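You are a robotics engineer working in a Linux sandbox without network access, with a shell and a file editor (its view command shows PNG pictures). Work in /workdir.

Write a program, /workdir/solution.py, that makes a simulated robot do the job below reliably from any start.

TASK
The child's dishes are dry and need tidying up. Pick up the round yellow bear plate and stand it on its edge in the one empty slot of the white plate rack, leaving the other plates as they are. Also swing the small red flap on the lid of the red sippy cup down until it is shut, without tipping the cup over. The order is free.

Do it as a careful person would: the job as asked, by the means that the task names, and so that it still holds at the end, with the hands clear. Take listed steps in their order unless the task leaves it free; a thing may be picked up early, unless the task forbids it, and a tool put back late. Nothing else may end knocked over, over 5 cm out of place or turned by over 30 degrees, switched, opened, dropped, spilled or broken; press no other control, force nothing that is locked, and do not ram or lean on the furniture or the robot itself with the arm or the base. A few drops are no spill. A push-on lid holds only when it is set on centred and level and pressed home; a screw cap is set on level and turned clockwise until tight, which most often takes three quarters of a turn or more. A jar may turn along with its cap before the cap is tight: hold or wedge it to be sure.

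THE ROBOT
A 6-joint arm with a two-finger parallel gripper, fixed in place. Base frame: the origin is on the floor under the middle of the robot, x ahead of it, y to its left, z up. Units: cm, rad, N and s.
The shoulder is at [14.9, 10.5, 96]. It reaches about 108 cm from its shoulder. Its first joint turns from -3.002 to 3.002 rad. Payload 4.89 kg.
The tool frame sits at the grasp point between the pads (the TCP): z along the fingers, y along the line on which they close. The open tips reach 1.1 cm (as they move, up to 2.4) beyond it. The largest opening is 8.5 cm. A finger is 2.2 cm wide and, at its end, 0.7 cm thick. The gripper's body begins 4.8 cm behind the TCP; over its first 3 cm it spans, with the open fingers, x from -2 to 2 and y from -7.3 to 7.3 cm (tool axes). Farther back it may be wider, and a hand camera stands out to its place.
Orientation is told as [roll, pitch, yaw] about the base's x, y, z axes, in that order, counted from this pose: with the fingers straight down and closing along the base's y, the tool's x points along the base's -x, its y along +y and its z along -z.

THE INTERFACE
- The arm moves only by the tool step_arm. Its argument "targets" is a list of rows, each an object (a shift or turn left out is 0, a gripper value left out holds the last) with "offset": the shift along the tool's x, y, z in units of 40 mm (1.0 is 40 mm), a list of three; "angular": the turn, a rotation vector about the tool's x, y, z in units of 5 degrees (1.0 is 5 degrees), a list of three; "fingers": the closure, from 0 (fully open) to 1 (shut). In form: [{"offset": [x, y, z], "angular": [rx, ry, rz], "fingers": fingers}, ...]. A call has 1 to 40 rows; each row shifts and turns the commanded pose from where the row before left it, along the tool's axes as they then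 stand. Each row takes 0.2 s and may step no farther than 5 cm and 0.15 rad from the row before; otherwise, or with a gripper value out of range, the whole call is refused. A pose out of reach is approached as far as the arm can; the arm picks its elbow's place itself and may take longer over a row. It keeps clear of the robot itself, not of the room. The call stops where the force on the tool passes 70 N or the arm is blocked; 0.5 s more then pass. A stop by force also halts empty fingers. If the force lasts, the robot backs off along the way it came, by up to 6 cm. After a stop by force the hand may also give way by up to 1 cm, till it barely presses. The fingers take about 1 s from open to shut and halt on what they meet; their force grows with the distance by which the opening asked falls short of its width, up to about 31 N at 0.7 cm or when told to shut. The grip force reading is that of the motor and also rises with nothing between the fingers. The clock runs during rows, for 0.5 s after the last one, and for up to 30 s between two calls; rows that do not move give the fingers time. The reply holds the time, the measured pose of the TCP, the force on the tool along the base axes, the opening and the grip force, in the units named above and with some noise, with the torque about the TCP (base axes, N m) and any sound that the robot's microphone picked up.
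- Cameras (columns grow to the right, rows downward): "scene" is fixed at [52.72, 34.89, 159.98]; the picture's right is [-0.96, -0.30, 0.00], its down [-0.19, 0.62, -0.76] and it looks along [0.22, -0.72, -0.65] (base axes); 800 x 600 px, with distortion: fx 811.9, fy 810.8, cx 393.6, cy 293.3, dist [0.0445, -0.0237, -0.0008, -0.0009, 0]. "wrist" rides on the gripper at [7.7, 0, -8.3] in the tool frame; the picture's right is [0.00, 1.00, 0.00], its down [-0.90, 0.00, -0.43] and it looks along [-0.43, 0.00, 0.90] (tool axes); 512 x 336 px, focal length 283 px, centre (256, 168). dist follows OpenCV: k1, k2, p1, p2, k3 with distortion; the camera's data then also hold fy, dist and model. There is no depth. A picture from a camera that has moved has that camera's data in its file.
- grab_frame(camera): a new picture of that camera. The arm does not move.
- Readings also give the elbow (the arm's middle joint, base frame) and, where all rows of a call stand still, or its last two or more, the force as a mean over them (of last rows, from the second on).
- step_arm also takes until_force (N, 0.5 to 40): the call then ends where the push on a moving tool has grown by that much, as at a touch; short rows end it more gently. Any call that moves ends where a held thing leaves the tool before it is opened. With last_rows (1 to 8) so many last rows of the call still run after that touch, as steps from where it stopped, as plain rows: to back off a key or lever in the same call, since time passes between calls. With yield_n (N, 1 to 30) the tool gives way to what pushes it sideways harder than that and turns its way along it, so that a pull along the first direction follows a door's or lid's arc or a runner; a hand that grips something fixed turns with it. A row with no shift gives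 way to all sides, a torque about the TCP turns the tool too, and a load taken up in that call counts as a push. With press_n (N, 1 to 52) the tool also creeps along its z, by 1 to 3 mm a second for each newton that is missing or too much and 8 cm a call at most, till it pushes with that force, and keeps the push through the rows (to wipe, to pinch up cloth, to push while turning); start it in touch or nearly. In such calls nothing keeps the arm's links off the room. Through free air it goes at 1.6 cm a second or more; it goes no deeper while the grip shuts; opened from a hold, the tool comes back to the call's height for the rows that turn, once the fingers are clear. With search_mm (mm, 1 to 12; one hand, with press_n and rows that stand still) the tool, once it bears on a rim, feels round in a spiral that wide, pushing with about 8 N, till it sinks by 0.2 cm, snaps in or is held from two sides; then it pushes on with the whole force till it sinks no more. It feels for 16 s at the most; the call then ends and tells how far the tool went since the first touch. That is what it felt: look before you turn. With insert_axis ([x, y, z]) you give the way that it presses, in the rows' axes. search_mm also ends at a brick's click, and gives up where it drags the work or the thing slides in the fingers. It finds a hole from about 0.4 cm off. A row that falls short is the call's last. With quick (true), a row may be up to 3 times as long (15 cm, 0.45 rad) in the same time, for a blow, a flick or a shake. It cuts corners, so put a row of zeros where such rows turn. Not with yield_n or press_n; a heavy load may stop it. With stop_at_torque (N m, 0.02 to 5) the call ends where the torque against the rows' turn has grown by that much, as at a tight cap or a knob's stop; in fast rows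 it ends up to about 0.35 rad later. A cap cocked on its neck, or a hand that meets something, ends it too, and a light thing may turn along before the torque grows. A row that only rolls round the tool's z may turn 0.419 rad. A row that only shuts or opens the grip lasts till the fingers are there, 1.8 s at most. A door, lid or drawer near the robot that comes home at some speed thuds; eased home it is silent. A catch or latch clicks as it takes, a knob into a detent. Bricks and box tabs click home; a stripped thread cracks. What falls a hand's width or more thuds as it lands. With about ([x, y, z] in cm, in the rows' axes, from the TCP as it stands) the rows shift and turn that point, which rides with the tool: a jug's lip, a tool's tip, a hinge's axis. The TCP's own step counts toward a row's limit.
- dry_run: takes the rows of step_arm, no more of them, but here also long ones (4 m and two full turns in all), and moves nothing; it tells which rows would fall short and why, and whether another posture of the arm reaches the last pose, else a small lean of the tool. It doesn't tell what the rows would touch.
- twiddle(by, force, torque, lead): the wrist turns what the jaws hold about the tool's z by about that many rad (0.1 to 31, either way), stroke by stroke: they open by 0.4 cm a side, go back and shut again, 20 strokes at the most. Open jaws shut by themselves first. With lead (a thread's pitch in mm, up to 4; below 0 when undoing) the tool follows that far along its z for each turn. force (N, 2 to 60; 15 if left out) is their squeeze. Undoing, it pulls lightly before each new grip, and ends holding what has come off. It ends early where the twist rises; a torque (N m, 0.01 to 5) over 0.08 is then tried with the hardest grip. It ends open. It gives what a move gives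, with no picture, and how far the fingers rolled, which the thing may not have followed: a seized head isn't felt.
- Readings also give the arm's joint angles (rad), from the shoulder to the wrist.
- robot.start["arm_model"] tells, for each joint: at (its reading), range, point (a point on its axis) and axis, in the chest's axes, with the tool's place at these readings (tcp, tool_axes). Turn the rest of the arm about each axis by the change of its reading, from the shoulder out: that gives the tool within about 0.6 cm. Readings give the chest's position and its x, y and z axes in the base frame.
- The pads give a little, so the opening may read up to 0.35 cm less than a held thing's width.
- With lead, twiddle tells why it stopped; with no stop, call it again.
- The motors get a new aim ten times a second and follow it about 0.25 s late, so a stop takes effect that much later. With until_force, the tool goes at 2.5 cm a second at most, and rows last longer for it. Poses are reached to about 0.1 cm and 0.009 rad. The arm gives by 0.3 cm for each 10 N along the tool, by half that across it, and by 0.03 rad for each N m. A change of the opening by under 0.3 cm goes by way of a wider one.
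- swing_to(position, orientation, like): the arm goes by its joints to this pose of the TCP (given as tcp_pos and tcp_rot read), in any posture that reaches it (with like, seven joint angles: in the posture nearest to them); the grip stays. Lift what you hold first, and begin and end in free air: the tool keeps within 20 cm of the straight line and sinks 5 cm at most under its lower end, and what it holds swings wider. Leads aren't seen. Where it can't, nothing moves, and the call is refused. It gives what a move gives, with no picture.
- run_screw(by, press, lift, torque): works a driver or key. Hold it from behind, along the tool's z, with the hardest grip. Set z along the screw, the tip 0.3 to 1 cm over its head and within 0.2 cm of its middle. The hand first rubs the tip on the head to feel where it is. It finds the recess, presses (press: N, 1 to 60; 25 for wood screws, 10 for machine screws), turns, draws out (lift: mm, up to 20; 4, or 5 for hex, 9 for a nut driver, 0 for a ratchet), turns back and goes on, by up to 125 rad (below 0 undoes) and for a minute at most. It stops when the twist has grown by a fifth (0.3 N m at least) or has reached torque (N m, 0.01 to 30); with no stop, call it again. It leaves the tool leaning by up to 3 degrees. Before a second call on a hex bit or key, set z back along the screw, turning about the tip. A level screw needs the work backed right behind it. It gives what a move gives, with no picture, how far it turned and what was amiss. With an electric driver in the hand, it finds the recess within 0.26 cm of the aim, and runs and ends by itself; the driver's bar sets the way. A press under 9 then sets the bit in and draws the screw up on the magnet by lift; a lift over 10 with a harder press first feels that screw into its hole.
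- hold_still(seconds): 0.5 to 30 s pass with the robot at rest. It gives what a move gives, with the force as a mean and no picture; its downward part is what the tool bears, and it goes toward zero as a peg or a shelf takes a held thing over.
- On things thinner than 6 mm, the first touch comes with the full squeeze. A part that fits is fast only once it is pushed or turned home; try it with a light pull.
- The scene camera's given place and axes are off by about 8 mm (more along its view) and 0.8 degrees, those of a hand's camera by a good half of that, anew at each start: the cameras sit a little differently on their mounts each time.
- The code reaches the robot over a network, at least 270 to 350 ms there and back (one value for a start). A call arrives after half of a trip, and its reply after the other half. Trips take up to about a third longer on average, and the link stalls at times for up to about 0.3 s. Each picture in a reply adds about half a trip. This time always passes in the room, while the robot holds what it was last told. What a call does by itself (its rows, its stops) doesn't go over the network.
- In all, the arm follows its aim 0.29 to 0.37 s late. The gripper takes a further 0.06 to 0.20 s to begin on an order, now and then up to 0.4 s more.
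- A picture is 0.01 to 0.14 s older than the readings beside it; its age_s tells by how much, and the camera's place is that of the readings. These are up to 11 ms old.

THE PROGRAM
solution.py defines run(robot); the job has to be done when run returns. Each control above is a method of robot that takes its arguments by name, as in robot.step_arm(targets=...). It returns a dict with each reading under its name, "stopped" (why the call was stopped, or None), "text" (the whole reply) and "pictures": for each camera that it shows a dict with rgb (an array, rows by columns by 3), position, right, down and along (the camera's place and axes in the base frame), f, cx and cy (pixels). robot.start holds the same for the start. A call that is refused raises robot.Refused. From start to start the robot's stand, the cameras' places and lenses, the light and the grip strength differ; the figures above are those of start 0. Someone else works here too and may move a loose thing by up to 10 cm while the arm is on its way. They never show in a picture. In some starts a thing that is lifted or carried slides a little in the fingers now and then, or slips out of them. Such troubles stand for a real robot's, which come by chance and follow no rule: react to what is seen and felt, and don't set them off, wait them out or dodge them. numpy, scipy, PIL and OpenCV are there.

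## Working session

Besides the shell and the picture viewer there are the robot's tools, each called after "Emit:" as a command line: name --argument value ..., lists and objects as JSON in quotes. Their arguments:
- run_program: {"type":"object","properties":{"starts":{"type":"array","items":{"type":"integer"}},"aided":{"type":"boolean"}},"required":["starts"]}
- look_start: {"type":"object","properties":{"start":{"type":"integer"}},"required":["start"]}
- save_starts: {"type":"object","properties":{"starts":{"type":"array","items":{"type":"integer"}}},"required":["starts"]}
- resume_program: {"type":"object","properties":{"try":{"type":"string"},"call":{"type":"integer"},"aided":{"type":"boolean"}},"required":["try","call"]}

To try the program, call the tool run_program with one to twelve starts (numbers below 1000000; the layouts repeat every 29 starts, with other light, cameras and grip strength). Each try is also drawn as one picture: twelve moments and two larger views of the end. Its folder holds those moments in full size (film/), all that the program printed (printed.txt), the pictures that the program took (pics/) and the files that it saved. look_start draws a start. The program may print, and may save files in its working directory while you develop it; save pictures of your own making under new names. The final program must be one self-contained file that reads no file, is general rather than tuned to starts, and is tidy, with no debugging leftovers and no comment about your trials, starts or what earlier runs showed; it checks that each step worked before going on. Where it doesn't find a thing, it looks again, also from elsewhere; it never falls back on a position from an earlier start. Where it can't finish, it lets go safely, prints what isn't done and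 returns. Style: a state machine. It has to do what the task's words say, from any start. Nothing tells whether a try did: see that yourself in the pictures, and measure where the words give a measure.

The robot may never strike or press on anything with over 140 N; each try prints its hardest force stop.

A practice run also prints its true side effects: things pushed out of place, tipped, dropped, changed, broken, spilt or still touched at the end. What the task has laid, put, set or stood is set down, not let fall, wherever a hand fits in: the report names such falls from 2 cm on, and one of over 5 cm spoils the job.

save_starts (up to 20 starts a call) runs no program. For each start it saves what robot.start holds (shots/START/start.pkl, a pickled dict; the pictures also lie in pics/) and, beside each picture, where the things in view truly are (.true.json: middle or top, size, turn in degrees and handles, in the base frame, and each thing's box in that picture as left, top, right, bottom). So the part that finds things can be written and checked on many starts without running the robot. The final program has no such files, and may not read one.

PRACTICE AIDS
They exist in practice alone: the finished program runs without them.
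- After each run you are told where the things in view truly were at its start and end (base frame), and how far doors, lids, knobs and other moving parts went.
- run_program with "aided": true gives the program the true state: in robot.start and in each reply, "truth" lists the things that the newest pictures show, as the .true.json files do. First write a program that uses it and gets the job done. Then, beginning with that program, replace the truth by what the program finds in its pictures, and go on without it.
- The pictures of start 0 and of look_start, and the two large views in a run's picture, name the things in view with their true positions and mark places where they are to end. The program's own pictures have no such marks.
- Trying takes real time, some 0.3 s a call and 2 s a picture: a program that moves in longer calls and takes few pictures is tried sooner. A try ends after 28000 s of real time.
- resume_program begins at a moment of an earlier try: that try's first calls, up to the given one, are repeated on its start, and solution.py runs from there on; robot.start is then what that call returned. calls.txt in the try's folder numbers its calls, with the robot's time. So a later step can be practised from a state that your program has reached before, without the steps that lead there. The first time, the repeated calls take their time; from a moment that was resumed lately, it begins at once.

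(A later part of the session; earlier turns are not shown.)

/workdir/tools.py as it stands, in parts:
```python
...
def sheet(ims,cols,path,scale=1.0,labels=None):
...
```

```bash
cd /workdir; cat src/c_rack.py src/d_cup.py
```

```text
# ---------------------------------------------------------------- seeing the rack

@dataclass
class Slot:
    origin: np.ndarray  # on the counter, under the middle of the slot
    yaw: float          # of the way across the slot, from its front wire to its back wire
    share: float = 0.0  # of the wires that was seen
    measured: bool = False  # closely, from several sides

    def place(self, local):
        return self.origin + np.asarray(local, float) @ turn(Z, self.yaw).T

    def local(self, place):
        return (place - self.origin) @ turn(Z, self.yaw)

    def upright_plate(self, rise, aside=0.0):
        """A plate in the slot's plane, so far above and beside its seat, with more room behind it than before."""
        return Plate(self.place([-PLATE_DEPTH / 2 - 0.2, aside, SEAT_HEIGHT + rise]), -heading(self.yaw))

    def outline(self):
        """Points on the rack, taken to hold a plate in every slot behind this one."""
        corners = [(x, y, 2.5) for x in np.arange(-4, RACK_SLOTS * WIRE_PITCH, 1.5) for y in (-8.5, 8.5)]
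        plates = [circle(np.array([slot * WIRE_PITCH - 1.2, 0, SEAT_HEIGHT]), X, PLATE_RADIUS + 0.4, 36)
                  for slot in range(1, RACK_SLOTS + 1)]
        return self.place(np.vstack(slot_wires(30) + plates + [corners]))


def slot_wires(count=60):
    """The front and the back wire of a slot, in the slot's own axes."""
    half = np.array(WIRE_SHAPE, float)
    knots = np.vstack([half[:0:-1] * [-1, 1], half])
    run = np.r_[0, np.cumsum(np.linalg.norm(np.diff(knots, axis=0), axis=1))]
    wire = CubicSpline(run, knots)(np.linspace(0, run[-1], count))
    return [np.column_stack([np.full(count, side * WIRE_PITCH / 2), wire[::side]]) for side in (-1, 1)]


def wire_ridge(view, points, lines):
    """Score where a pale wire crosses the warm colour of a plate."""
    warm = sample(view.warm, lines)
    slope = gaussian_filter1d(warm, 1.5, axis=1, order=1)
    half = int(round(np.median(view.pixels_per_cm(points)) * WIRE_WIDTH))
    edges = np.minimum(-np.roll(slope, half, axis=1), np.roll(slope, -half, axis=1))
    flanks = np.minimum(np.roll(warm, half + 4, axis=1), np.roll(warm, -half - 4, axis=1))
    return np.where(flanks - warm > 0.06, np.maximum(edges, 0), 0)


def pale_line(view, points, lines):
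    """Score where a pale wire crosses anything darker."""
    slope = gaussian_filter1d(np.log(sample(view.pale, lines) + 1), 1.5, axis=1, order=1)
    half = int(round(np.median(view.pixels_per_cm(points)) * WIRE_WIDTH))
    return np.maximum(np.minimum(np.roll(slope, half, axis=1), -np.roll(slope, -half, axis=1)) - 0.005, 0)


def fit_slot(views, guess, fit_mount=False):
    """Refine a guess of the slot. Returns it with the camera's mount."""
    wires = np.vstack(slot_wires())
    values, mount, share = fit_curve(views, lambda v: v[:3] + wires @ turn(Z, v[3]).T, wire_ridge,
                                     np.r_[guess.origin, guess.yaw], [3, 3, 2, 10], [1.4, 0.7, 0.4, 0.25], fit_mount)
    return Slot(values[:3], values[3], share), mount


def shows_front_wire(view, slot):
    """Whether the slot's front wire is seen where it was measured."""
    wire = slot.place(slot_wires()[0])
    shift, _, share = fit_curve([view], lambda v: wire + v, pale_line, np.zeros(3), [0.5, 0.5, 0.05], [0.4, 0.25])
    return share > 0.4 and np.linalg.norm(shift) < 0.6


def find_slot(view, counter):
    """Find two neighbouring wires with no plate between them, on a counter of about this height."""
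    thin = cv2.morphologyEx(view.warm, cv2.MORPH_BLACKHAT, cv2.getStructuringElement(cv2.MORPH_ELLIPSE, (13, 13)))
    thin = np.clip(thin - 0.05, 0, 0.15)
    rows, columns = np.nonzero(thin[::2, ::2] > 0.08)
    if not len(rows):
        return None
    thin = cv2.GaussianBlur(thin, (0, 0), 1.2)
    dip = np.array([WIRE_PITCH / 2, *WIRE_SHAPE[0]])
    wires = np.vstack(slot_wires(25)) - dip
    guesses = []
    for height in counter + np.array([-2.0, 0.0, 2.0]):
        dips = np.array([view.at_height(pixel, height + dip[2]) for pixel in 2 * np.column_stack([columns, rows])])
        for yaw in range(-48, 49, 8):
            score = sample(thin, view.project(dips[:, None] + wires @ turn(Z, yaw).T)).mean(1)
            guesses.append((score.max(), Slot(dips[score.argmax()] - turn(Z, yaw) @ dip, yaw)))
    guesses.sort(key=lambda guess: -guess[0])
    return best_seen([fit_slot([view], guess)[0] for _, guess in guesses[:4] if within_reach(guess.origin)], 0.45)


# ---------------------------------------------------------------- seeing the cup

@dataclass
class Cup:
    top: np.ndarray     # the middle of the lid's disc
    handles: float      # the bearing of one handle; the other is opposite
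    share: float = 0.0  # of the disc's edge that was seen

    def outline(self):
        depths = np.arange(0.5, CUP_HEIGHT, 1.5)
        body = [circle(self.top - depth * Z, Z, CUP_RADIUS, 20) for depth in depths]
        handles = [self.top - depth * Z + side * CUP_HANDLE_REACH * heading(self.handles)
                   for depth in depths[1:-1] for side in (-1, 1)]
        return np.vstack(body + handles + [circle(self.top + 2.8 * Z, Z, 1.5, 8)])


@dataclass
class Flap:
    hinge: np.ndarray
    yaw: float    # of the way in which it shuts
    angle: float  # 0 when shut


def dark_line(view, points, lines):
    """Score a thin dark line, as runs round the lid's disc."""
    shade = np.log(sample(view.light, lines) + 1)
    return np.maximum(gaussian_filter1d(shade, 2.5, axis=1, order=2) - 0.001, 0)


def fit_cup(views, guess, rise=2.0):
    """Refine a guess of the cup; `rise` is how far its height may be off."""
    edge = circle(np.zeros(3), Z, LID_DISC_RADIUS, 60)
    top, _, share = fit_curve(views, lambda v: v + edge, dark_line, guess.top, [2, 2, rise], [0.5, 0.3, 0.2])
    return Cup(top, guess.handles, share)


def find_cup(view, grounds):
    """Find a red patch on a grey disc within a mint ring, on a cup that stands at one of these heights."""
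    mint = np.clip(view.mint, 0, 0.04) / 0.04
    steps = np.arange(-3, 3.01, 0.3)
    shifts = np.stack(np.meshgrid(steps, steps, [0.0]), axis=-1).reshape(-1, 3)
    guesses = []
    for middle, patch in blobs(view.red > 0.35, 15):
        for place in view.at_height(middle, grounds + CUP_HEIGHT + 1):
            if within_reach(place) and 0.5 < patch.sum() / view.pixels_per_cm(place) ** 2 < 12:
                tops = place - Z + shifts
                ring, disc = (sample(mint, view.project(tops[:, None] + circle(0, Z, radius, 24))).mean(1)
                              for radius in (LID_DISC_RADIUS + 0.5, LID_DISC_RADIUS - 0.5))
                guesses.append(((ring - disc).max(), tops[(ring - disc).argmax()]))
    contrast, top = max(guesses, key=lambda guess: guess[0], default=(0, None))
    if contrast < 0.3:
        return None
    bows = np.array([(side * reach, 0, -depth) for side in (-1, 1)
                     for reach, depth in ((5.4, 2.2), (6.0, 2.5), (6.5, 3.0), (6.6, 4.0), (6.6, 5.0))])
    handles = max(range(0, 180, 4), key=lambda yaw: sample(mint, view.project(top + bows @ turn(Z, yaw).T)).sum())
    guess = Cup(top, handles)
    return best_seen([fit_cup([view], guess)], 0.6) or guess


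def flap_outline(view, flap, pixels):
    """How much the flap covers each of these pixels."""
    axes = turn(Z, flap.yaw) @ turn(Y, -flap.angle)
    depth = np.full(len(pixels), -np.inf)
    for box in FLAP_BOXES:
        corners = np.stack(np.meshgrid(*box), axis=-1).reshape(-1, 3)
        hull = ConvexHull(view.project(flap.hinge + corners @ axes.T)).equations
        depth = np.maximum(depth, -(pixels @ hull[:, :2].T + hull[:, 2]).max(1))
    return 0.5 + 0.5 * np.tanh(depth)


def fit_flap(views, cup):
    """Find how the flap stands by matching its outline to the red on the lid; None if it doesn't match."""
    patches = []
    for view in views:
        room = np.vstack([circle(cup.top, Z, LID_DISC_RADIUS + 0.3, 16), circle(cup.top + 3.3 * Z, Z, 2.2, 8)])
        mask = np.zeros(view.red.shape, np.uint8)
        cv2.fillConvexPoly(mask, cv2.convexHull(np.int32(view.project(room))), 1)
        rows, columns = np.nonzero(mask[::2, ::2])
        patches.append((view, 2.0 * np.column_stack([columns, rows]),
                        np.clip((view.red[::2, ::2][rows, columns] - 0.28) / 0.15, 0, 1)))

    def flap_at(values):
        return Flap(cup.top + turn(Z, values[0]) @ FLAP_HINGE + values[2:], values[0], values[1])

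    def misses(values):
        flap = flap_at(values)
        return np.concatenate([flap_outline(view, flap, pixels) - red for view, pixels, red in patches]
                              + [values[2:] / 0.05])

    starts = [np.array([yaw, angle, 0, 0, 0.]) for yaw in range(0, 360, 20) for angle in range(0, 121, 20)]
    starts.sort(key=lambda values: np.sum(misses(values) ** 2))
    best = min((least_squares(misses, start, x_scale=[10, 10, 0.1, 0.1, 0.1], max_nfev=20)
                for start in starts[:3]), key=lambda fit: fit.cost)
    red_area = sum(red.sum() for _, _, red in patches)
    return flap_at(best.x) if 2 * best.cost < 0.4 * red_area else None
```

```bash
cd /workdir; cat src/e_arm.py src/z_dev.py
```

```text
# ---------------------------------------------------------------- moving

class Hindered(Exception):
    """A move that should have been free did not arrive."""


class Arm:
    def __init__(self, robot):
        self.robot = robot
        self.read(robot.start)

    def read(self, reply):
        self.pose = Pose(np.array(reply['tcp_pos'], float),
                         Rotation.from_euler('xyz', reply['tcp_rot']).as_matrix() @ FINGERS_DOWN)
        self.opening = reply['width']

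    def rows(self, path, step, swing):
        """Rows that lead through the path, each within `step` cm and `swing` rad."""
        rows, pose = [], self.pose
        for goal in path:
            shift, rotation = goal.at - pose.at, pose.rotation_to(goal)
            count = max(1, int(np.ceil(max(np.linalg.norm(shift) / step, np.linalg.norm(rotation) / swing))))
            rows += [{'offset': (shift @ pose.toward(goal, i / count).axes / count / 4).tolist(),
                      'angular': (np.degrees(rotation) / count / 5).tolist()} for i in range(count)]
            pose = goal
        return rows

    def can_follow(self, path, spare=0.0):
        """Whether the arm reaches each pose of the path with so much of its length to spare."""
        path = [pose.shifted(spare * unit(pose.at - SHOULDER)) for pose in path]
        return 'would fall short' not in self.robot.dry_run(targets=self.rows(path, 100.0, 3.2))['text']

    def follow(self, path, step=4.0, opening=None, touch=None):
        """Follow a path, with `touch` (N) only till that force is met. True if the hand got to its end."""
        rows = self.rows(path, step, 0.148)
        if opening is not None:
            rows[0]['fingers'] = 1 - opening / FULL_OPENING
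        options = {'until_force': touch} if touch else {}
        for first in range(0, len(rows), 40):
            reply = self.robot.step_arm(targets=rows[first:first + 40], **options)
            self.read(reply)
            if reply['stopped']:
                return False
        return np.linalg.norm(self.pose.at - path[-1].at) < 1.0

    def go(self, path, **options):
        if not self.follow(path, **options):
            raise Hindered('the hand did not get through')

    def set_fingers(self, opening):
        self.read(self.robot.step_arm(targets=[{'fingers': 1 - opening / FULL_OPENING}]))

    @property
    def pinches_wall(self):
        return 0.12 < self.opening < 1.0


def camera_pose(eye, target, down):
    """The hand's pose from which its camera, at `eye`, looks at `target` with `down` low in the picture."""
    along = unit(target - eye)
    down = unit(down - along * (along @ down))
    axes = Rotation.from_matrix(np.column_stack([np.cross(down, along), down, along]) @ CAMERA_AXES.T).as_matrix()
    return Pose(eye - axes @ CAMERA_PLACE, axes)


def hand_clearance(obstacles, path):
    balls = np.array([pose.at + HAND_BALLS[:, :3] @ pose.axes.T for pose in path])
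    return (obstacles.query(balls)[0] - HAND_BALLS[:, 3]).min()


def wall_axes(inward, normal, side):
    """The hand's axes for pinching the wall where `inward` leads to the plate's middle.

    `side` is 1 for the camera on the hand's right and -1 for its left.
    """
    along = turn(np.cross(normal, inward), PLATE_WALL_SLOPE) @ inward
    across = side * np.cross(inward, normal)
    return np.column_stack([across, np.cross(along, across), along])


def carry_axes(yaw, tilt, side):
    """The hand's axes for holding the plate by its top, its face tilted toward the bearing `yaw`."""
    return turn(Z, yaw) @ turn(Y, tilt) @ wall_axes(X, Z, side)


def placing(pose, plate, target):
    """The hand's pose that takes the plate, as it is held at `pose`, to the target."""
    rotation = Rotation.align_vectors([target.normal], [plate.normal])[0].as_matrix()
    return pose.turned(rotation, plate.centre).shifted(target.centre - plate.centre)


def rocking(pose, plate, goal, ground):
    """Go toward the goal at the height that keeps the plate's lowest edge just over the ground.

    A plate held level would pry itself out of the fingers; this way its far edge can rest.
    """
    path = []
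    for share in moments(20):
        turned = pose.toward(goal, share)
        moved = plate.carried(pose, turned)
        gap = 0.05 + 0.45 * min(1, moved.tilt / CARRY_TILT) ** 2
        path.append(turned.shifted((ground + gap - moved.bottom) * Z))
    return path


@dataclass
class Grasp:
    """A way to take the plate by its wall and bring it upright to the rack."""
    plate: Plate
    inward: np.ndarray
    side: int
    rise: float  # how far above its seat the plate is turned

    def pose(self, radius, height, opening=GRIP_OPENING):
        """The hand with its lower pad's edge at this radius and this height over the plate's underside."""
        axes = wall_axes(self.inward, self.plate.normal, self.side)
        edge = self.plate.centre - radius * self.inward + (height - PLATE_DEPTH) * self.plate.normal
        return Pose(edge - FINGER_TIP * axes[:, 2] - self.side * opening / 2 * axes[:, 1], axes)

    def beside(self, height):
        return self.pose(PLATE_RADIUS + 1.8, TIP_ON_GROUND + height)

    def around(self, height=0.15, opening=GRIP_OPENING):
        return self.pose(PLATE_FOOT_RADIUS - 0.4, TIP_ON_GROUND + height, opening)

    def hover(self):
        return self.beside(15.0).shifted(-5 * self.inward)

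    def tipping(self, pose, plate):
        """From the grip on: tip the plate up on its far edge, drawing it in if it lies far out."""
        axes = carry_axes(bearing(self.inward), max(CARRY_TILT, self.plate.tilt), self.side)
        outward = (pose.at - SHOULDER) * [1, 1, 0]
        draw = max(0, np.linalg.norm(outward) - REACH_POINTING_DOWN) * unit(outward)
        return rocking(pose, plate, Pose(pose.at - draw, axes), plate.bottom)

    def lifting(self, pose, plate, slot):
        """From there: lift it beside the rack, turning it to face the way the other plates do."""
        final_yaw, tilt = slot.yaw - 180 * self.side, max(CARRY_TILT, self.plate.tilt)
        yaw = final_yaw + self.side * ((self.side * (bearing(self.inward) - final_yaw) + 90) % 360 - 90)
        step_up = max(0, slot.origin[2] - plate.bottom) * Z
        path = pose.gently_to(pose.shifted(step_up)) if step_up[2] > 1 else []
        start, in_hand = plate.centre + step_up, (plate.centre - pose.at) @ pose.axes
        way = slot.upright_plate(self.rise, np.sign(slot.local(start)[1]) * ROOM_TO_TURN).centre - start
        for t in moments(40):
            over, up, turned = ease(t, 0.1, 0.5), ease(t, 0, 0.4), ease(t, 0.15, 1)
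            axes = carry_axes(yaw + turned * (final_yaw - yaw), tilt + turned * (90 - tilt), self.side)
            path.append(Pose(start + way * [over, over, up] - axes @ in_hand, axes))
        return path


def ranked_grasps(plate, slot, obstacles):
    """The grasps that keep clear of the obstacles, best first, each with the main poses of its way."""
    lies_near = np.linalg.norm(np.abs(slot.local(plate.centre)) - [0, ROOM_TO_TURN, PLATE_DEPTH]) < 22
    rises = (6, 10, RISE_OVER_SLOT) if lies_near else (RISE_OVER_SLOT, RISE_OVER_SLOT + 5)
    ranked = []
    for yaw, side, rise in product(range(-78, 79, 6), (1, -1), rises):
        grasp = Grasp(plate, unit(np.cross(heading(yaw + 90), plate.normal) + 1e-6 * heading(yaw)), side, rise)
        if grasp.inward[2] > 0.05:
            continue
        coming = [grasp.hover(), grasp.beside(8), grasp.beside(3), grasp.beside(0), grasp.around()]
        grip = grasp.around(opening=0.5)
        tipping = grasp.tipping(grip, plate)
        going = tipping[7::4] + grasp.lifting(tipping[-1], plate.carried(grip, tipping[-1]), slot)[::-2][::-1]
        held = [plate.carried(grip, pose) for pose in going]
        clearance = min(hand_clearance(obstacles, coming + going),
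                        obstacles.query([moved.outline() for moved in held])[0].min())
        merit = min(clearance, 1.5) - 0.012 * abs(bearing(grip.axes[:, 2])) - 6 * grasp.inward[2] - 0.1 * rise
        if clearance > 0.3:
            seating = [placing(going[-1], held[-1], slot.upright_plate(height)) for height in (RISE_OVER_SLOT, 0)]
            ranked.append((merit, grasp, coming + going + seating))
    ranked.sort(key=lambda entry: -entry[0])
    return [entry[1:] for entry in ranked]


# ================= development wrapper (never part of the final file)
import pickle as _pk, time as _tm, traceback as _tb
np.set_printoptions(precision=2, suppress=True, linewidth=200)
class _Spy:
    def __init__(s, r):
        s.r = r; s.start = r.start; s.Refused = r.Refused; s.log = []; s.f = open('moves.txt', 'w', buffering=1); s.state = ''; s.T = {}
    def __getattr__(s, name):
        def call(**kw):
            rep = getattr(s.r, name)(**kw); s.log.append((s.state, rep))
            if name == 'step_arm':
                print('  ', len(s.log), len(kw['targets']), kw.get('until_force', ''), rep['tcp_pos'], 'F', rep['contact_force'], 'w', rep['width'], 't', rep['time_s'], (rep['stopped'] or '')[:60], rep.get('heard', ''), 'REACH' if 'reach' in rep['text'] else '', file=s.f)
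            elif name == 'dry_run': print('  ', len(s.log), 'dry', rep['text'][:90], file=s.f)
            else:
                print('  ', len(s.log), 'pic', kw, file=s.f)
                for t in rep.get('truth', []):
                    n = t['name']
                    if n in ('yellow bear plate', 'sippy cup flap', 'front plate rack slot', 'sippy cup lid'):
                        pos = np.array(t.get('centre', t.get('top')))
                        if n not in s.T or abs(pos - s.T[n]).max() > .15: print('      TRUTH', n, pos, t.get('yaw'), t.get('tilt'), t.get('now'), file=s.f)
                        s.T[n] = pos
            return rep
        return call
def _wrap(name):
    f = getattr(Job, name)
    def g(self):
        spy = self.robot; spy.state = name; print(name.upper(), file=spy.f); t = _tm.process_time()
        out = f(self)
        p = self.plate and (self.held_plate() if self.grip_pose else self.plate)
        print('   ->', out and out.name, 'cpu %.1f' % (_tm.process_time() - t), 'plate', p and (p.centre - p.normal, p.normal, round(p.share, 2)), 'slot', self.slot and (self.slot.origin, round(self.slot.yaw, 1), round(self.slot.share, 2)),
              'cup', self.cup and (self.cup.top, self.cup.handles, round(self.cup.share, 2)), 'flap', self.flap and np.array([self.flap.yaw, self.flap.angle]),
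              'grasp', self.grasp and (round(bearing(self.grasp.inward)), self.grasp.side, self.grasp.rise), file=spy.f)
        return out
    setattr(Job, name, g)
for _s in State: _wrap(_s.name.lower())
def run(robot):
    spy = _Spy(robot); job = Job(spy)
    try:
        if 'prepare' in globals(): prepare(job)
        job.run()
    finally: _pk.dump(spy.log, open('log.pkl', 'wb'))
```

```bash
cd /workdir; cat src/f_job.py
```

```text
# ---------------------------------------------------------------- the job

class State(Enum):
    SURVEY = auto()
    MEASURE_SLOT = auto()
    PLAN_GRASP = auto()
    APPROACH = auto()
    GRIP = auto()
    TIP_UP = auto()
    LIFT = auto()
    ENTER = auto()
    HOLD_OVER_SLOT = auto()
    SEAT = auto()
    RELEASE = auto()
    CHECK_PLATE = auto()
    PUT_BACK = auto()
    WITHDRAW = auto()
    CHECK_FLAP = auto()
    SHUT_FLAP = auto()
    FINISH = auto()


class Job:
    """The state machine: each state is the method of its name, which returns the next state."""

    def __init__(self, robot):
        self.robot = robot
        self.arm = Arm(robot)
        self.gains = {}
        self.mount = np.zeros(6)
        self.mat = None
        self.plate = self.slot = self.cup = self.flap = None
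        self.grasp = self.way_back = None
        self.grip_pose = None  # the hand's pose that goes with self.plate while the plate is held
        self.to_do = ['plate', 'flap']
        self.not_done = []
        self.visits = Counter()

    def run(self):
        state = State.SURVEY
        while state is not State.FINISH:
            self.visits[state] += 1
            if self.visits[state] > MAX_VISITS:
                self.visits.clear()
                state = self.give_up(f'too many attempts at {state.name}')
                continue
            try:
                state = getattr(self, state.name.lower())()
            except (Hindered, self.robot.Refused) as trouble:
                print(f'{state.name}: {trouble}')
                state = State.PUT_BACK if self.holding and state is not State.PUT_BACK else State.WITHDRAW
        self.finish()

    def give_up(self, reason):
        if not self.to_do:
            return State.FINISH
        self.not_done.append((self.to_do.pop(0), reason))
        return State.PUT_BACK if self.holding else State.WITHDRAW

    def next_part(self):
        if not self.to_do:
            return State.FINISH
        return State.CHECK_FLAP if self.to_do[0] == 'flap' and self.cup else State.SURVEY

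    # ------------------------------------------------------------ looking and travelling

    def look(self, camera='wrist'):
        picture = self.robot.grab_frame(camera=camera)['pictures'][camera]
        if camera not in self.gains:
            self.gains[camera] = grey_gain(picture)
        return View(picture, self.gains[camera], self.mount if camera == 'wrist' else np.zeros(6))

    def obstacles(self, things):
        return cKDTree(np.vstack([thing.outline() for thing in things if thing] + [np.zeros(3)]))

    def travel(self, goal, opening=FULL_OPENING):
        """Go through free air, in an arc where the straight way passes close to something."""
        obstacles = self.obstacles([self.plate, self.slot, self.cup])
        start = self.arm.pose
        arcs = [[start.toward(goal, t).shifted(height * np.sin(np.pi * t) * Z) for t in moments(8)]
                for height in (0, 5, 10)]
        arcs.sort(key=lambda arc: -min(hand_clearance(obstacles, arc[:-1]), 3.0))
        self.arm.go(arcs[0], opening=opening)

    def look_from(self, eye, target, down=X, opening=FULL_OPENING):
        self.travel(camera_pose(eye, target, down), opening)
        return self.look()

    def look_at_slot(self, flank):
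        """Look into the slot from ahead (0) or a flank (1 or -1), with the camera rolled differently for each."""
        eye = self.slot.place([-21.5, 1.5 * abs(flank) + 10.5 * flank, 29.5])
        return self.look_from(eye, self.slot.place([1, 0, 10]), heading(self.slot.yaw - 90 * flank))

    def spot_cup(self, views):
        """The cup, from the first of these views that shows it."""
        grounds = SHOULDER[2] + np.arange(-24.0, 8, 2) if self.mat is None else self.mat + np.array([-2.0, 0, 2])
        return next(filter(None, (find_cup(view, grounds) for view in views)), None)

    @property
    def holding(self):
        return self.grip_pose is not None and self.arm.pinches_wall

    def held_plate(self):
        return self.plate.carried(self.grip_pose, self.arm.pose)

    def holding_at(self, rise, aside=0.0):
        return placing(self.arm.pose, self.held_plate(), self.slot.upright_plate(rise, aside))

    def measure_held(self):
        """See where the plate sits in the hand now, as it may have slid or swung. True if its rim was seen."""
        view, held, along = self.look(), self.held_plate(), self.arm.pose.axes[:, 2]
        tips = self.arm.pose.at + FINGER_TIP * along
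        guesses = []
        for slide, swing in ((0, 0), (-0.6, 0), (0.7, 0), (1.4, 0), (1.4, 8), (1.4, 16), (0, -8), (0, -16)):
            rotation = turn(np.cross(held.centre - tips, along), swing)
            guesses.append(Plate(tips + rotation @ (held.centre + slide * along - tips), rotation @ held.normal))
        seen = best_seen([fit_plate([view], guess, reach, 0.15) for guess in guesses for reach in (0.8, 2.0)], 0.4)
        if seen:
            self.plate, self.grip_pose = seen, self.arm.pose
        return seen is not None

    def carry(self, path, **options):
        """Follow a path with the plate. False if the plate has left the hand."""
        arrived = self.arm.follow(path, **options)
        if self.holding and not arrived:
            raise Hindered('the plate did not get through')
        if not self.holding:
            print('The plate slipped out of the fingers.')
        return self.holding

    # ------------------------------------------------------------ states: finding things

    def survey(self):
        """Look over the counter, from one place after another, till all that is needed has been seen."""
        wants_plate = self.to_do[0] == 'plate'
        scene = self.look('scene')
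        glimpse = find_plate([scene], any_tilt=False)
        spots = [glimpse.centre] if glimpse else []
        spots += [SHOULDER + 75 * heading(way) - 6 * Z for way in (-20, 0, -40, 20)]
        views, plate, cup = [], None, None
        for pose in (camera_pose(spot + [-37, 0, 44], spot - 5 * X, X) for spot in spots):
            if not self.arm.can_follow([pose]):
                continue
            self.travel(pose)
            views.append(self.look())
            if wants_plate:
                self.plate = plate = plate or find_plate(views[-1:])
                if plate and self.mat is None:
                    self.mat = plate.bottom
                if plate and not self.slot:
                    self.slot = best_seen([find_slot(view, self.mat) for view in views], 0)
            self.cup = cup = cup or self.spot_cup([views[-1], scene])
            if wants_plate and plate and self.slot:
                return State.CHECK_PLATE if self.stands_in_slot(plate, 3.0) else State.MEASURE_SLOT
            if cup and not wants_plate:
                return State.CHECK_FLAP
        missing = 'cup' if not wants_plate else 'empty slot' if plate else 'plate'
        return self.give_up(f'the {missing} was not to be seen')

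    def measure_slot(self):
        """Measure the slot closely, and with it how the camera sits on the hand."""
        if self.slot.measured:
            return State.PLAN_GRASP
        views = [self.look_at_slot(flank) for flank in (1, 0, -1)]
        slot, mount = fit_slot(views, self.slot, fit_mount=True)
        if slot.share < 0.65:
            self.slot = find_slot(views[-1], self.mat)
            return State.MEASURE_SLOT if self.slot else State.SURVEY
        self.slot, self.mount = replace(slot, measured=True), mount
        return State.PLAN_GRASP

    # ------------------------------------------------------------ states: the plate

    def plan_grasp(self):
        """Measure the plate and choose where on its rim to take it."""
        aim = self.plate.centre
        views = [self.look_from(aim + [-24, side, 31], aim - 2 * X) for side in (-5, 5)]
        self.plate = find_plate(views)
        self.cup = self.spot_cup(views[::-1]) or self.cup
        if self.plate is None:
            return State.SURVEY
        if self.stands_in_slot(self.plate, 3.0):
            return State.CHECK_PLATE
        if np.linalg.norm(self.plate.centre - aim) > 6:
            return State.PLAN_GRASP
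        for grasp, path in ranked_grasps(self.plate, self.slot, self.obstacles([self.slot, self.cup]))[:40]:
            if self.arm.can_follow(path, spare=1.0):
                self.grasp = grasp
                return State.APPROACH
        print('There is no clear way to take the plate as it lies.')
        return State.SURVEY

    def approach(self):
        """Bring the open fingers down beside the rim, watching that neither plate nor cup has been moved."""
        cup_before = self.spot_cup([self.look('scene')])

        def all_in_place():
            plate, cup = fit_plate([self.look()], self.plate, 1.0, 0.02), self.spot_cup([self.look('scene')])
            return (plate.share > 0.45 and np.linalg.norm(plate.centre - self.plate.centre) < 0.8
                    and not (cup and cup_before and np.linalg.norm((cup.top - cup_before.top)[:2]) > 2))

        self.travel(self.grasp.hover(), GRIP_OPENING)
        if not all_in_place():
            return State.PLAN_GRASP
        self.arm.go([self.grasp.beside(2.5)], touch=4)
        return State.GRIP if all_in_place() else State.WITHDRAW

    def grip(self):
        """Feel for the mat, slide the lower finger under the wall and shut the upper one on it."""
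        arm, grasp = self.arm, self.grasp
        arm.go([grasp.beside(0.7)], step=0.5, touch=4)
        if self.plate.tilt < 3 and not arm.follow([grasp.beside(-0.5)], step=0.15, touch=3):
            grasp.plate.centre[2] += arm.pose.at[2] - grasp.beside(0).at[2]
        for height in (0.15, 0.35):
            arm.follow([arm.pose.shifted((grasp.beside(height).at - arm.pose.at) @ self.plate.normal
                                         * self.plate.normal)])
            if arm.follow([grasp.around(height)], step=0.4, touch=8):
                break
        short = (grasp.around().at - arm.pose.at) @ grasp.inward
        if short > 1.5:
            return State.WITHDRAW
        for sink, opening in ((0.15, 1.8), (0.25, 0.7)):
            arm.follow([grasp.around(height - sink, opening).shifted(-short * grasp.inward)], opening=opening)
        arm.set_fingers(0.0)
        self.grip_pose = arm.pose
        return State.TIP_UP if self.holding and self.measure_held() else State.WITHDRAW

    def tip_up(self):
        """Tip the plate up on its far edge, and see that it stays deep in the fingers."""
        self.way_back = []
        if not self.carry(self.grasp.tipping(self.arm.pose, self.held_plate())):
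            return State.WITHDRAW
        expected = self.held_plate()
        if not self.measure_held():
            return State.PUT_BACK
        slide = (self.plate.centre - expected.centre) @ self.arm.pose.axes[:, 2]
        if slide > MAX_SLIDE and self.visits[State.TIP_UP] < MAX_VISITS / 2:
            print('The plate has slid in the fingers and is taken anew.')
            return State.PUT_BACK
        return State.LIFT

    def lift(self):
        """Lift the plate beside the rack and turn it upright."""
        path = self.grasp.lifting(self.arm.pose, self.held_plate(), self.slot)
        self.way_back = path[::-1]
        if not self.carry(path):
            return State.WITHDRAW
        return State.ENTER if self.measure_held() else State.PUT_BACK

    def enter(self):
        """Feel the plate's way in between the wires, till it hangs just over the bottom of the slot."""
        _, aside, height = self.slot.local(self.held_plate().centre)
        outside, inside = self.holding_at(height - SEAT_HEIGHT, aside), self.holding_at(RISE_IN_SLOT)
        if not self.carry(self.arm.pose.gently_to(outside)):
            return State.WITHDRAW
        if self.arm.follow([inside], step=0.6, touch=4) and shows_front_wire(self.look(), self.slot):
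            return State.SEAT
        if not self.holding:
            return State.WITHDRAW
        print('The plate did not get into the slot.')
        return State.HOLD_OVER_SLOT if self.carry([outside], step=1.0) else State.WITHDRAW

    def hold_over_slot(self):
        """Bring the plate over the slot, and see from there whether the rack has been moved."""
        over = self.holding_at(RISE_OVER_SLOT)
        raised = self.arm.pose.shifted((over.at[2] - self.arm.pose.at[2]) * Z)
        if not self.carry(self.arm.pose.gently_to(raised) + raised.gently_to(over)):
            return State.WITHDRAW
        if shows_front_wire(self.look(), self.slot):
            return State.ENTER if self.measure_held() else State.PUT_BACK
        print('The slot is not seen where it was.')
        self.slot = None
        return State.PUT_BACK

    def seat(self):
        """Lower the plate till the bottom of the slot bears it."""
        self.measure_held()
        inside, bottom = self.holding_at(RISE_IN_SLOT), self.holding_at(-RISE_IN_SLOT)
        touched = not self.arm.follow([inside, bottom], step=0.2, touch=4)
        if not self.holding:
            return State.WITHDRAW
        if touched and self.arm.pose.at[2] < inside.at[2] - RISE_IN_SLOT / 2:
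            return State.RELEASE
        print('The plate did not find the bottom of the slot.')
        return State.HOLD_OVER_SLOT

    def release(self):
        """Lean the plate back toward the wire behind it, let go and draw the fingers off."""
        foot = self.held_plate().centre - PLATE_RADIUS * Z
        self.arm.follow([self.arm.pose.turned(turn(heading(self.slot.yaw + 90), 4), foot)], step=0.3, touch=3)
        self.arm.set_fingers(1.7)
        self.plate, self.grip_pose = self.held_plate(), None
        self.arm.go([self.arm.pose.backed_off(7)], step=1.0)
        return State.CHECK_PLATE

    def stands_in_slot(self, plate, tolerance):
        middle = plate.centre - PLATE_DEPTH / 2 * plate.normal
        return (np.all(np.abs(middle - self.slot.place([0, 0, SEAT_HEIGHT])) < tolerance)
                and angle_between(plate.normal, -heading(self.slot.yaw)) < 20)

    def check_plate(self):
        expected = Plate(self.slot.place([-0.5, 0, SEAT_HEIGHT]), turn(Z, self.slot.yaw) @ turn(Y, 5) @ -X)
        for flank in (0, 1):
            seen = fit_plate([self.look_at_slot(flank)], expected, 2.0, 0.2)
            if seen.share > 0.55 and self.stands_in_slot(seen, 1.5):
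                self.plate = seen
                self.to_do.remove('plate')
                return self.next_part()
        return State.SURVEY

    def put_back(self):
        """Take the plate back along its way and lay it down where it was."""
        arm, lying = self.arm, self.grasp.plate
        reached = np.argmin([arm.pose.distance_to(pose) for pose in self.way_back] or [0])
        way = [pose for pose in self.way_back[reached:]
               if self.plate.carried(self.grip_pose, pose).bottom > lying.bottom + 1]
        if way:
            above = way[0].shifted(max(0, arm.pose.at[2] - way[0].at[2]) * Z)
            self.carry(arm.pose.gently_to(above) + above.gently_to(way[0]) + way)
        if self.holding:
            self.measure_held()
            held = self.held_plate()
            arm.follow(rocking(arm.pose, held, placing(arm.pose, held, lying), lying.bottom), step=0.5, touch=10)
            arm.follow([arm.pose.shifted(-3 * Z)], step=0.2, touch=4)
        return State.WITHDRAW

    def withdraw(self):
        """Open the fingers a little, and draw them back the way they point."""
        self.grip_pose = None
        if self.arm.opening < 1.2:
            self.arm.set_fingers(1.2)
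        clear = self.arm.pose.backed_off(7)
        self.arm.follow([clear], step=1.0, touch=15)
        self.arm.follow([clear.shifted([-5, 0, 6])], step=2.0)
        return self.next_part()

    # ------------------------------------------------------------ states: the flap

    def check_flap(self):
        """Measure the cup and how its flap stands."""
        aim = self.cup.top
        views = [self.look_from(aim + eye, aim, opening=0.0) for eye in ([-12, -7, 22], [-13, 5, 18])]
        self.cup = self.spot_cup(views[::-1])
        if self.cup is None:
            return State.SURVEY
        cup = fit_cup(views, self.cup)
        self.flap = fit_flap(views, cup) if cup.share > 0.6 and np.linalg.norm(cup.top - aim) < 4 else None
        if self.flap is None:
            return State.CHECK_FLAP
        self.cup = cup
        if self.flap.angle > FLAP_SHUT_ANGLE:
            return State.SHUT_FLAP
        self.to_do.remove('flap')
        return self.next_part()

    def shut_flap(self):
        """With shut fingers, sweep the flap over from behind and press it lightly onto the spout."""
        arm, flap = self.arm, self.flap
        for lean in (0, 15, 30):
            axes = turn(Y, -lean) @ turn(Z, (flap.yaw + 90) % 180 - 90) @ FINGERS_DOWN
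            base = flap.hinge - FINGER_TIP * axes[:, 2] + FINGER_WIDTH / 2 * np.sin(np.radians(lean)) * Z
            above, behind, past, pressed = (Pose(base + along * heading(flap.yaw) + height * Z, axes) for along, height
                                            in ((-3.4, 6.5), (-3.4, 1.25), (1.15, 1.2), (1.45, -0.5)))
            if arm.can_follow([above, behind, past, pressed]):
                break
        else:
            return self.give_up('the flap is out of reach')
        self.travel(above, opening=0.0)
        seen = fit_cup([self.look()], self.cup, 0.1)
        if seen.share > 0.5 and np.linalg.norm(seen.top - self.cup.top) < 0.5:
            if arm.follow([behind], step=0.5, touch=3) and arm.follow([past], step=0.5, touch=3):
                arm.follow([pressed], step=0.2, touch=6)
            arm.go([arm.pose.shifted((above.at[2] - arm.pose.at[2]) * Z)], step=2.0)
        return State.CHECK_FLAP

    def finish(self):
        """Take the hand clear and tell how the job stands."""
        self.arm.follow([self.arm.pose.shifted([-12, 0, 8])], step=3.0)
        parts = {'plate': 'the yellow plate does not stand in the rack', 'flap': "the sippy cup's flap is not shut"}
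        for part, reason in self.not_done:
            print(f'Not done: {parts[part]} ({reason}).')
        if not self.not_done:
            print("Done: the yellow plate stands in the rack and the sippy cup's flap is shut.")


def run(robot):
    Job(robot).run()
```

```bash
cd /workdir; ls runs | tail -8; cat sm.py; python sm.py 021; cat runs/021_start50/moves.txt | cut -c1-260 | sed -n 45,110p
```

```text
020_start31
020_start47
021_start12
021_start30
021_start33
021_start41
021_start46
021_start50
import sys,glob,re,pickle,numpy as np
np.set_printoptions(precision=2,suppress=True,linewidth=200)
for d in sorted(glob.glob(f'runs/{sys.argv[1]}_start*'),key=lambda d:int(d.split('start')[1])):
    try: L=pickle.load(open(d+'/log.pkl','rb'))
    except Exception as e: print(d,'no log'); continue
    st=[l.strip() for l in open(d+'/moves.txt') if re.match(r'^[A-Z_]+$',l.strip())]
    nominal='SURVEY MEASURE_SLOT PLAN_GRASP APPROACH GRIP TIP_UP LIFT ENTER SEAT RELEASE CHECK_PLATE CHECK_FLAP SHUT_FLAP CHECK_FLAP FINISH'.split()
    w=[r['width'] for s,r in L if s in('lift','enter','hold_over_slot','seat') and 'width' in r]
    seat=[r['tcp_pos'][2] for s,r in L if s=='seat' and 'tcp_pos' in r]
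    g=[r['tcp_pos'][2] for s,r in L if s=='grip' and 'tcp_pos' in r]
    F=max(np.linalg.norm(r['contact_force']) for s,r in L if 'contact_force' in r)
    pl=[t for s,r in L for t in r.get('truth',[]) if t['name']=='yellow bear plate']
    gr=re.findall(r"grasp (\(.*\))",open(d+'/moves.txt').read())
    rel=[];pose=None
    from scipy.spatial.transform import Rotation
    for s,r in L:
        if 'tcp_pos' in r: pose=(np.array(r['tcp_pos']),Rotation.from_euler('xyz',r['tcp_rot']).as_matrix()@np.diag([-1.,1,-1]))
        if s in('grip','tip_up','lift','enter','hold_over_slot','seat') and 'wrist' in r.get('pictures',{}):
            t=[t for t in r.get('truth',[]) if t['name']=='yellow bear plate']
            rel.append(round(float(((np.array(t[0]['centre'])-pose[0])@pose[1])[2]),1) if t else None)
    print(d[5:],'ok' if st==nominal else ' '.join(st),'rel',rel,'seat',seat[-1:],'Fmax %.0f'%F,'tilt',pl[-1]['tilt'] if pl else None,gr[-1:] , [r['heard'] for s,r in L if r.get('heard') and s!='shut_flap'])
021_start12 ok rel [8.1, 7.9, 8.7, None, None] seat [109.16] Fmax 6 tilt 85 ['(-6, 1, 6)'] []
021_start30 ok rel [8.0, 7.8, 8.0, None, None] seat [108.5] Fmax 5 tilt 85 ['(-6, 1, 6)'] []
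021_start33 SURVEY MEASURE_SLOT PLAN_GRASP APPROACH GRIP TIP_UP LIFT ENTER SEAT RELEASE CHECK_PLATE CHECK_FLAP CHECK_FLAP CHECK_FLAP SHUT_FLAP CHECK_FLAP FINISH rel [8.1, 7.9, 8.1, None, None] seat [108.58] Fmax 7 tilt 85 ['(-6, 1, 6)'] []
021_start41 ok rel [8.0, 7.9, 8.7, None, None] seat [109.13] Fmax 8 tilt 85 ['(-12, 1, 6)'] []
021_start46 ok rel [7.9, 7.7, 9.0, None, None] seat [109.29] Fmax 7 tilt 84 ['(-6, 1, 6)'] []
021_start50 SURVEY MEASURE_SLOT PLAN_GRASP APPROACH GRIP TIP_UP LIFT ENTER SEAT HOLD_OVER_SLOT ENTER SEAT RELEASE CHECK_PLATE CHECK_FLAP SHUT_FLAP CHECK_FLAP FINISH rel [7.9, 7.8, 8.0, None, None, 8.0, 8.0, None, None] seat [108.79] Fmax 7 tilt 85 ['(-6, 1, 6)'] []
   -> TIP_UP cpu 0.4 plate (array([ 94.53, -11.42,  90.06]), array([-0.02, -0.01,  1.  ]), np.float64(0.71)) slot (array([ 79.86, -30.94,  87.95]), np.float64(0.1), np.float64(0.87)) cup (array([81.78,  2.38, 98.73]), 96, np.float64(0.9)) flap None grasp (-6, 
TIP_UP
   31 20  [83.94, -9.96, 103.03] F [0.8, -1.3, 0.3] w 0.46 t 65.8   
   32 pic {'camera': 'wrist'}
      TRUTH yellow bear plate [ 89.4 -10.8  95.2] -96.0 47 None
   -> LIFT cpu 0.5 plate (array([ 89.17, -10.82,  95.29]), array([ 0.72, -0.14,  0.68]), np.float64(0.73)) slot (array([ 79.86, -30.94,  87.95]), np.float64(0.1), np.float64(0.87)) cup (array([81.78,  2.38, 98.73]), 96, np.float64(0.9)) flap None grasp (-6, 1,
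LIFT
   33 40  [78.48, -11.96, 114.2] F [0.0, 0.3, -3.0] w 0.46 t 75.9   
   34 pic {'camera': 'wrist'}
      TRUTH yellow bear plate [ 79.8 -11.6 104.6] 87.0 91 None
   -> ENTER cpu 0.4 plate (array([ 80.05, -11.57, 104.85]), array([-1.  ,  0.04, -0.  ]), np.float64(0.74)) slot (array([ 79.86, -30.94,  87.95]), np.float64(0.1), np.float64(0.87)) cup (array([81.78,  2.38, 98.73]), 96, np.float64(0.9)) flap None grasp (-6, 1
ENTER
   35 2  [78.0, -11.98, 114.16] F [-0.2, -0.7, -3.4] w 0.46 t 78.3   
   36 33 4 [78.2, -31.52, 110.5] F [0.8, 0.2, -4.5] w 0.46 t 87.3   
   37 pic {'camera': 'wrist'}
   -> SEAT cpu 0.0 plate (array([ 79.7 , -31.08, 101.14]), array([-1.,  0.,  0.]), np.float64(0.74)) slot (array([ 79.86, -30.94,  87.95]), np.float64(0.1), np.float64(0.87)) cup (array([81.78,  2.38, 98.73]), 96, np.float64(0.9)) flap None grasp (-6, 1, 6)
SEAT
   38 pic {'camera': 'wrist'}
   39 32 4 [76.88, -31.37, 111.59] F [2.6, 0.5, -2.6] w 0.46 t 92.3 stopped in row 12: the force on the tool changed by as much   
   -> HOLD_OVER_SLOT cpu 0.5 plate (array([ 80.09, -30.77, 100.71]), array([-1.  , -0.02, -0.01]), np.float64(0.57)) slot (array([ 79.86, -30.94,  87.95]), np.float64(0.1), np.float64(0.87)) cup (array([81.78,  2.38, 98.73]), 96, np.float64(0.9)) flap None gra
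HOLD_OVER_SLOT
   40 10  [76.46, -31.66, 124.46] F [0.2, -0.2, -3.4] w 0.46 t 95.5   
   41 pic {'camera': 'wrist'}
      TRUTH yellow bear plate [ 78.1 -31.3 115. ] 86.0 92 None
   42 pic {'camera': 'wrist'}
   -> ENTER cpu 0.5 plate (array([ 78.56, -31.31, 114.71]), array([-1.  ,  0.06, -0.02]), np.float64(0.67)) slot (array([ 79.86, -30.94,  87.95]), np.float64(0.1), np.float64(0.87)) cup (array([81.78,  2.38, 98.73]), 96, np.float64(0.9)) flap None grasp (-6, 1
ENTER
   43 3  [77.7, -31.68, 124.47] F [-0.3, -0.8, -3.8] w 0.46 t 98.8   
   44 23 4 [77.76, -31.43, 110.83] F [0.5, -0.7, -3.6] w 0.4 t 105.4   
   45 pic {'camera': 'wrist'}
   -> SEAT cpu 0.0 plate (array([ 79.67, -30.92, 101.05]), array([-1., -0., -0.]), np.float64(0.67)) slot (array([ 79.86, -30.94,  87.95]), np.float64(0.1), np.float64(0.87)) cup (array([81.78,  2.38, 98.73]), 96, np.float64(0.9)) flap None grasp (-6, 1, 6)
SEAT
   46 pic {'camera': 'wrist'}
   47 24 4 [77.15, -31.35, 108.79] F [0.5, 0.5, -2.6] w 0.4 t 111.7 stopped in row 20: the force on the tool changed by as much   
   -> RELEASE cpu 0.4 plate (array([ 79.49, -30.82,  98.56]), array([-1.  , -0.01,  0.  ]), np.float64(0.62)) slot (array([ 79.86, -30.94,  87.95]), np.float64(0.1), np.float64(0.87)) cup (array([81.78,  2.38, 98.73]), 96, np.float64(0.9)) flap None grasp (-6,
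RELEASE
   48 5 3 [78.45, -31.45, 108.89] F [1.2, 0.2, -3.3] w 0.4 t 113.7   
   49 1  [78.48, -31.45, 108.93] F [1.3, 0.2, 1.0] w 1.7 t 115.4   
   50 8  [74.08, -31.78, 114.33] F [-1.2, 0.0, 0.2] w 1.66 t 118.1   
   -> CHECK_PLATE cpu 0.0 plate (array([ 80.13, -30.92,  98.57]), array([-1.  , -0.  ,  0.07]), np.float64(0.62)) slot (array([ 79.86, -30.94,  87.95]), np.float64(0.1), np.float64(0.87)) cup (array([81.78,  2.38, 98.73]), 96, np.float64(0.9)) flap None grasp 
CHECK_PLATE
   51 16  [68.7, -30.97, 112.91] F [0.3, -0.2, -0.3] w 8.52 t 122.3   
   52 pic {'camera': 'wrist'}
   -> CHECK_FLAP cpu 0.0 plate (array([ 80.16, -30.96,  99.07]), array([-0.99, -0.  ,  0.11]), np.float64(0.85)) slot (array([ 79.86, -30.94,  87.95]), np.float64(0.1), np.float64(0.87)) cup (array([81.78,  2.38, 98.73]), 96, np.float64(0.9)) flap None grasp (
CHECK_FLAP
   53 8  [77.66, -2.13, 113.15] F [-0.1, -0.4, 0.4] w 0.0 t 125.5   
   54 pic {'camera': 'wrist'}
      TRUTH yellow bear plate [ 80.1 -30.9  98.8] 90.0 85 None
   55 8  [77.79, 5.47, 110.12] F [0.4, 0.1, -0.1] w 0.0 t 128.7   
   56 pic {'camera': 'wrist'}
   -> SHUT_FLAP cpu 0.4 plate (array([ 80.16, -30.96,  99.07]), array([-0.99, -0.  ,  0.11]), np.float64(0.85)) slot (array([ 79.86, -30.94,  87.95]), np.float64(0.1), np.float64(0.87)) cup (array([81.78,  2.31, 98.78]), 96, np.float64(0.92)) flap [184.82 110.
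SHUT_FLAP
   57 dry every row is in reach
   58 8  [84.31, 2.56, 108.24] F [0.3, 0.5, -0.2] w 0.0 t 132.9   
   59 pic {'camera': 'wrist'}
   60 11 3 [84.44, 2.59, 102.98] F [0.2, -0.5, -0.2] w 0.0 t 136.8   
   61 10 3 [79.83, 2.18, 102.9] F [0.2, -0.1, -0.8] w 0.0 t 139.8   
   62 9 6 [79.67, 2.16, 101.94] F [0.1, 0.0, 0.3] w 0.0 t 142.6 stopped in row 9: the force on the tool changed by as much a thud 
   63 4  [79.72, 2.19, 108.25] F [-1.1, -0.5, 0.0] w 0.0 t 144.4   
   -> CHECK_FLAP cpu 0.1 plate (array([ 80.16, -30.96,  99.07]), array([-0.99, -0.  ,  0.11]), np.float64(0.85)) slot (array([ 79.86, -30.94,  87.95]), np.float64(0.1), np.float64(0.87)) cup (array([81.78,  2.31, 98.78]), 96, np.float64(0.92)) flap [184.82 110
CHECK_FLAP
   64 8  [77.8, -2.28, 113.15] F [-0.7, -0.7, 0.2] w 0.0 t 147.1   
   65 pic {'camera': 'wrist'}
      TRUTH sippy cup flap [80.2  2.2 99.3] None None -0.0
   66 8  [77.66, 5.45, 110.09] F [0.5, 1.0, -0.1] w 0.0 t 150.3   
   67 pic {'camera': 'wrist'}
```

```bash
cd /workdir; cat x1.py x2.py; echo ------; cat tv.py | head -60; echo -----; cat data.py | head -60; echo ----; cat tools.py | head -80; ls runs/021_start50 runs/021_start50/pics
```

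```text
def prepare(job):
    def rel(tag):
        rep = job.robot.grab_frame(camera='wrist'); a = job.arm
        t = [t for t in rep['truth'] if t['name'] == 'yellow bear plate']
        last = [r for s, r in job.robot.log if 'grasp_force' in r][-1]
        print('REL', tag, last['time_s'], t and (np.array(t[0]['centre']) - a.pose.at) @ a.pose.axes, t and t[0]['tilt'], a.opening, last['grasp_force'], file=job.robot.f)
    def lift():
        a = job.arm; rel('grip')
        tipping, lifting, turning = job.grasp.route(a.pose, job.held_plate(), job.slot)
        a.follow(tipping); rel('tipped')
        p = a.pose.shifted(5 * Z); a.follow([a.pose.toward(p, t) for t in eased(6)]); rel('up')
        for i in range(8):
            a.read(job.robot.hold_still(seconds=2)); rel('still')
            if not job.holding: return State.FINISH
        for i in range(10):
            g = p.shifted([-3, -3, 8]) if i % 2 == 0 else p
            a.follow([a.pose.toward(g, t) for t in eased(8)]); rel('move')
            if not job.holding: return State.FINISH
        return State.FINISH
    job.lift = lift; job.finish = lambda: None

def prepare(job):
    f = job.robot.f
    def truth():
        rep = job.robot.grab_frame(camera='wrist')
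        t = [t for t in rep['truth'] if t['name'] == 'yellow bear plate']
        return (np.array(t[0]['centre']), t[0]['tilt']) if t else (None, None)
    def grip():
        arm, grasp = job.arm, job.grasp
        arm.go([grasp.beside(0.7)], step=0.5, touch=4)
        if not arm.follow([grasp.beside(-0.5)], step=0.15, touch=3):
            grasp.plate.centre[2] += arm.pose.at[2] - grasp.beside(0).at[2]
        c0 = truth()[0]
        for low, push, op in [(0.15, 0, .7), (0.0, 0, .7), (-0.15, 0, .7), (-0.3, 0, .7), (0.15, 0.6, .8), (0.0, 0.5, .8), (0.15, 0, .7), (-0.15, 0, .7)]:
            arm.follow([grasp.beside(0.15)], opening=GRIP_OPENING)
            arm.follow([grasp.around(0.15)], step=0.4, touch=8)
            arm.follow([grasp.around(min(0.15, low + 0.1), 1.8)], opening=1.8)
            arm.follow([grasp.around(low, op)], opening=op)
            if push: arm.follow([arm.pose.backed_off(-push)], step=0.15, touch=3)
            F1 = job.robot.log[-1][1]['contact_force']
            arm.set_fingers(0.0)
            F2 = job.robot.log[-1][1]['contact_force']
            c, tilt = truth()
            print('REL', low, push, op, (c - arm.pose.at) @ arm.pose.axes, tilt, 'z', arm.pose.at[2], 'moved', c - c0, F1, F2, arm.opening, file=f)
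            arm.follow([arm.pose.shifted((c0 - c) * [1, 1, 0] + 0.2 * Z)], step=0.4)
            arm.follow([arm.pose.shifted(0.6 * Z)], opening=1.8)
            arm.follow([grasp.around(0.3).shifted(-1.5 * grasp.inward)], opening=GRIP_OPENING)
            arm.follow([grasp.beside(0.3)], step=1)
            c1 = truth()[0]
            if c1 is not None: grasp.plate.centre[:2] += (c1 - c0)[:2]; c0 = c1
        return State.FINISH
    job.grip = grip; job.finish = lambda: None
------
import time,sys
exec(open('/workdir/src/a_base.py').read()); exec(open('/workdir/src/b_plate.py').read())
import os
for f in ('c_rack','d_cup'):
    if os.path.exists(f'/workdir/src/{f}.py'): exec(open(f'/workdir/src/{f}.py').read())
from tools import load,truth,sheet
from data import *
np.set_printoptions(precision=2,suppress=True,linewidth=170)
def draw(p,view,pts,col=(0,0,255),im=None):
    im=np.ascontiguousarray(p['rgb']).copy() if im is None else im
    for u in view.project(pts): 
        if view.shows(u): im[int(round(u[1])),int(round(u[0]))]=col
    return im
import pickle
MF='/workdir/tmp/mounts.pkl'; MOUNT=pickle.load(open(MF,'rb')) if os.path.exists(MF) else {}
def V(run,tag,cal=True):
    g=grey_gain(get(run,'ov')[0])
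    if cal and run not in MOUNT:
        MOUNT[run]=fit_slot([V(run,k,False) for k in('r1','r2','r3')],Slot(np.array([74.7,-35.9,88])+shift(run),0),fit_mount=True)[1]
        pickle.dump(MOUNT,open(MF,'wb'))
    return View(get(run,tag)[0],g,MOUNT[run] if cal else np.zeros(6))
def toolR(r): return Rotation.from_euler('xyz',r['tcp_rot']).as_matrix()@np.diag([-1.,1,-1])
-----
import pickle, glob, numpy as np
RUNS=['009_start1','009_start3','009_start7']+['010_start%d'%s for s in range(8,18)]
OLD=['008_start%d'%s for s in (2,4,5,6)]
_c={}
def log(run):
    if run not in _c: _c[run]=pickle.load(open(f'/workdir/runs/{run}/log.pkl','rb'))
    return _c[run]
def get(run,tag,cam='wrist'):
    "picture, truth dict, last reading"
    last=None
    for t,r in log(run):
        if 'tcp_pos' in r: last=r
        if t==tag and cam in r.get('pictures',{}):
            return r['pictures'][cam],{x['name']:x for x in r.get('truth',[])},last
    return None,None,None
def shift(run):
    s=int(run.split('start')[1])%29
    k={21:1,22:2,23:1,24:2,25:1,26:2,27:1,28:2}.get(s,s%3)
    return np.array([[0,0,0],[5,5,0],[-5,5,0]][k],float)
----
import pickle, json, os, numpy as np, cv2
def load(s): return pickle.load(open(f'/workdir/shots/{s}/start.pkl','rb'))
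def truth(s):
    T={}
    for c in ('scene','wrist'):
        p=f'/workdir/shots/{s}/pics/000_{c}.true.json'
        if os.path.exists(p):
            for t in json.load(open(p))['things']:
                T.setdefault(t['name'],t)
    return T
def sheet(ims,cols,path,scale=1.0,labels=None):
    h=max(i.shape[0] for i in ims); w=max(i.shape[1] for i in ims)
    rows=(len(ims)+cols-1)//cols
    out=np.zeros((rows*h,cols*w,3),np.uint8)
    for k,i in enumerate(ims):
        i=np.ascontiguousarray(i).copy()
        if labels: cv2.putText(i,str(labels[k]),(5,25),0,0.9,(0,255,0),2)
        out[k//cols*h:k//cols*h+i.shape[0],k%cols*w:k%cols*w+i.shape[1]]=i
    if scale!=1: out=cv2.resize(out,None,fx=scale,fy=scale,interpolation=cv2.INTER_AREA if scale<1 else cv2.INTER_CUBIC)
    cv2.imwrite(path,out[:,:,::-1])
runs/021_start50:
calls.txt
film
film.png
log.pkl
moves.txt
pics
printed.txt
solution.py

runs/021_start50/pics:
000_scene.json
000_scene.png
000_wrist.json
000_wrist.png
001_scene.json
001_scene.png
005_wrist.json
005_wrist.png
008_wrist.json
008_wrist.png
010_wrist.json
010_wrist.png
013_wrist.json
013_wrist.png
016_wrist.json
016_wrist.png
018_wrist.json
018_wrist.png
021_scene.json
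021_scene.png
023_wrist.json
023_wrist.png
025_scene.json
025_scene.png
028_wrist.json
028_wrist.png
029_scene.json
029_scene.png
039_wrist.json
039_wrist.png
042_wrist.json
042_wrist.png
045_wrist.json
045_wrist.png
049_wrist.json
049_wrist.png
050_wrist.json
050_wrist.png
054_wrist.json
054_wrist.png
055_wrist.json
055_wrist.png
059_wrist.json
059_wrist.png
060_wrist.json
060_wrist.png
068_wrist.json
068_wrist.png
071_wrist.json
071_wrist.png
073_wrist.json
073_wrist.png
077_wrist.json
077_wrist.png
084_wrist.json
084_wrist.png
087_wrist.json
087_wrist.png
```

```bash
cd /workdir; python - <<'E'
import cv2,numpy as np
from tools import sheet
ims=[cv2.imread(f'runs/021_start50/pics/{n}_wrist.png')[:,:,::-1] for n in ('045','050','054','060')]
sheet(ims,2,'tmp/v1.png',1.4,['beside','in slot','over','in slot 2'])
E
```

```text
(no output)
```

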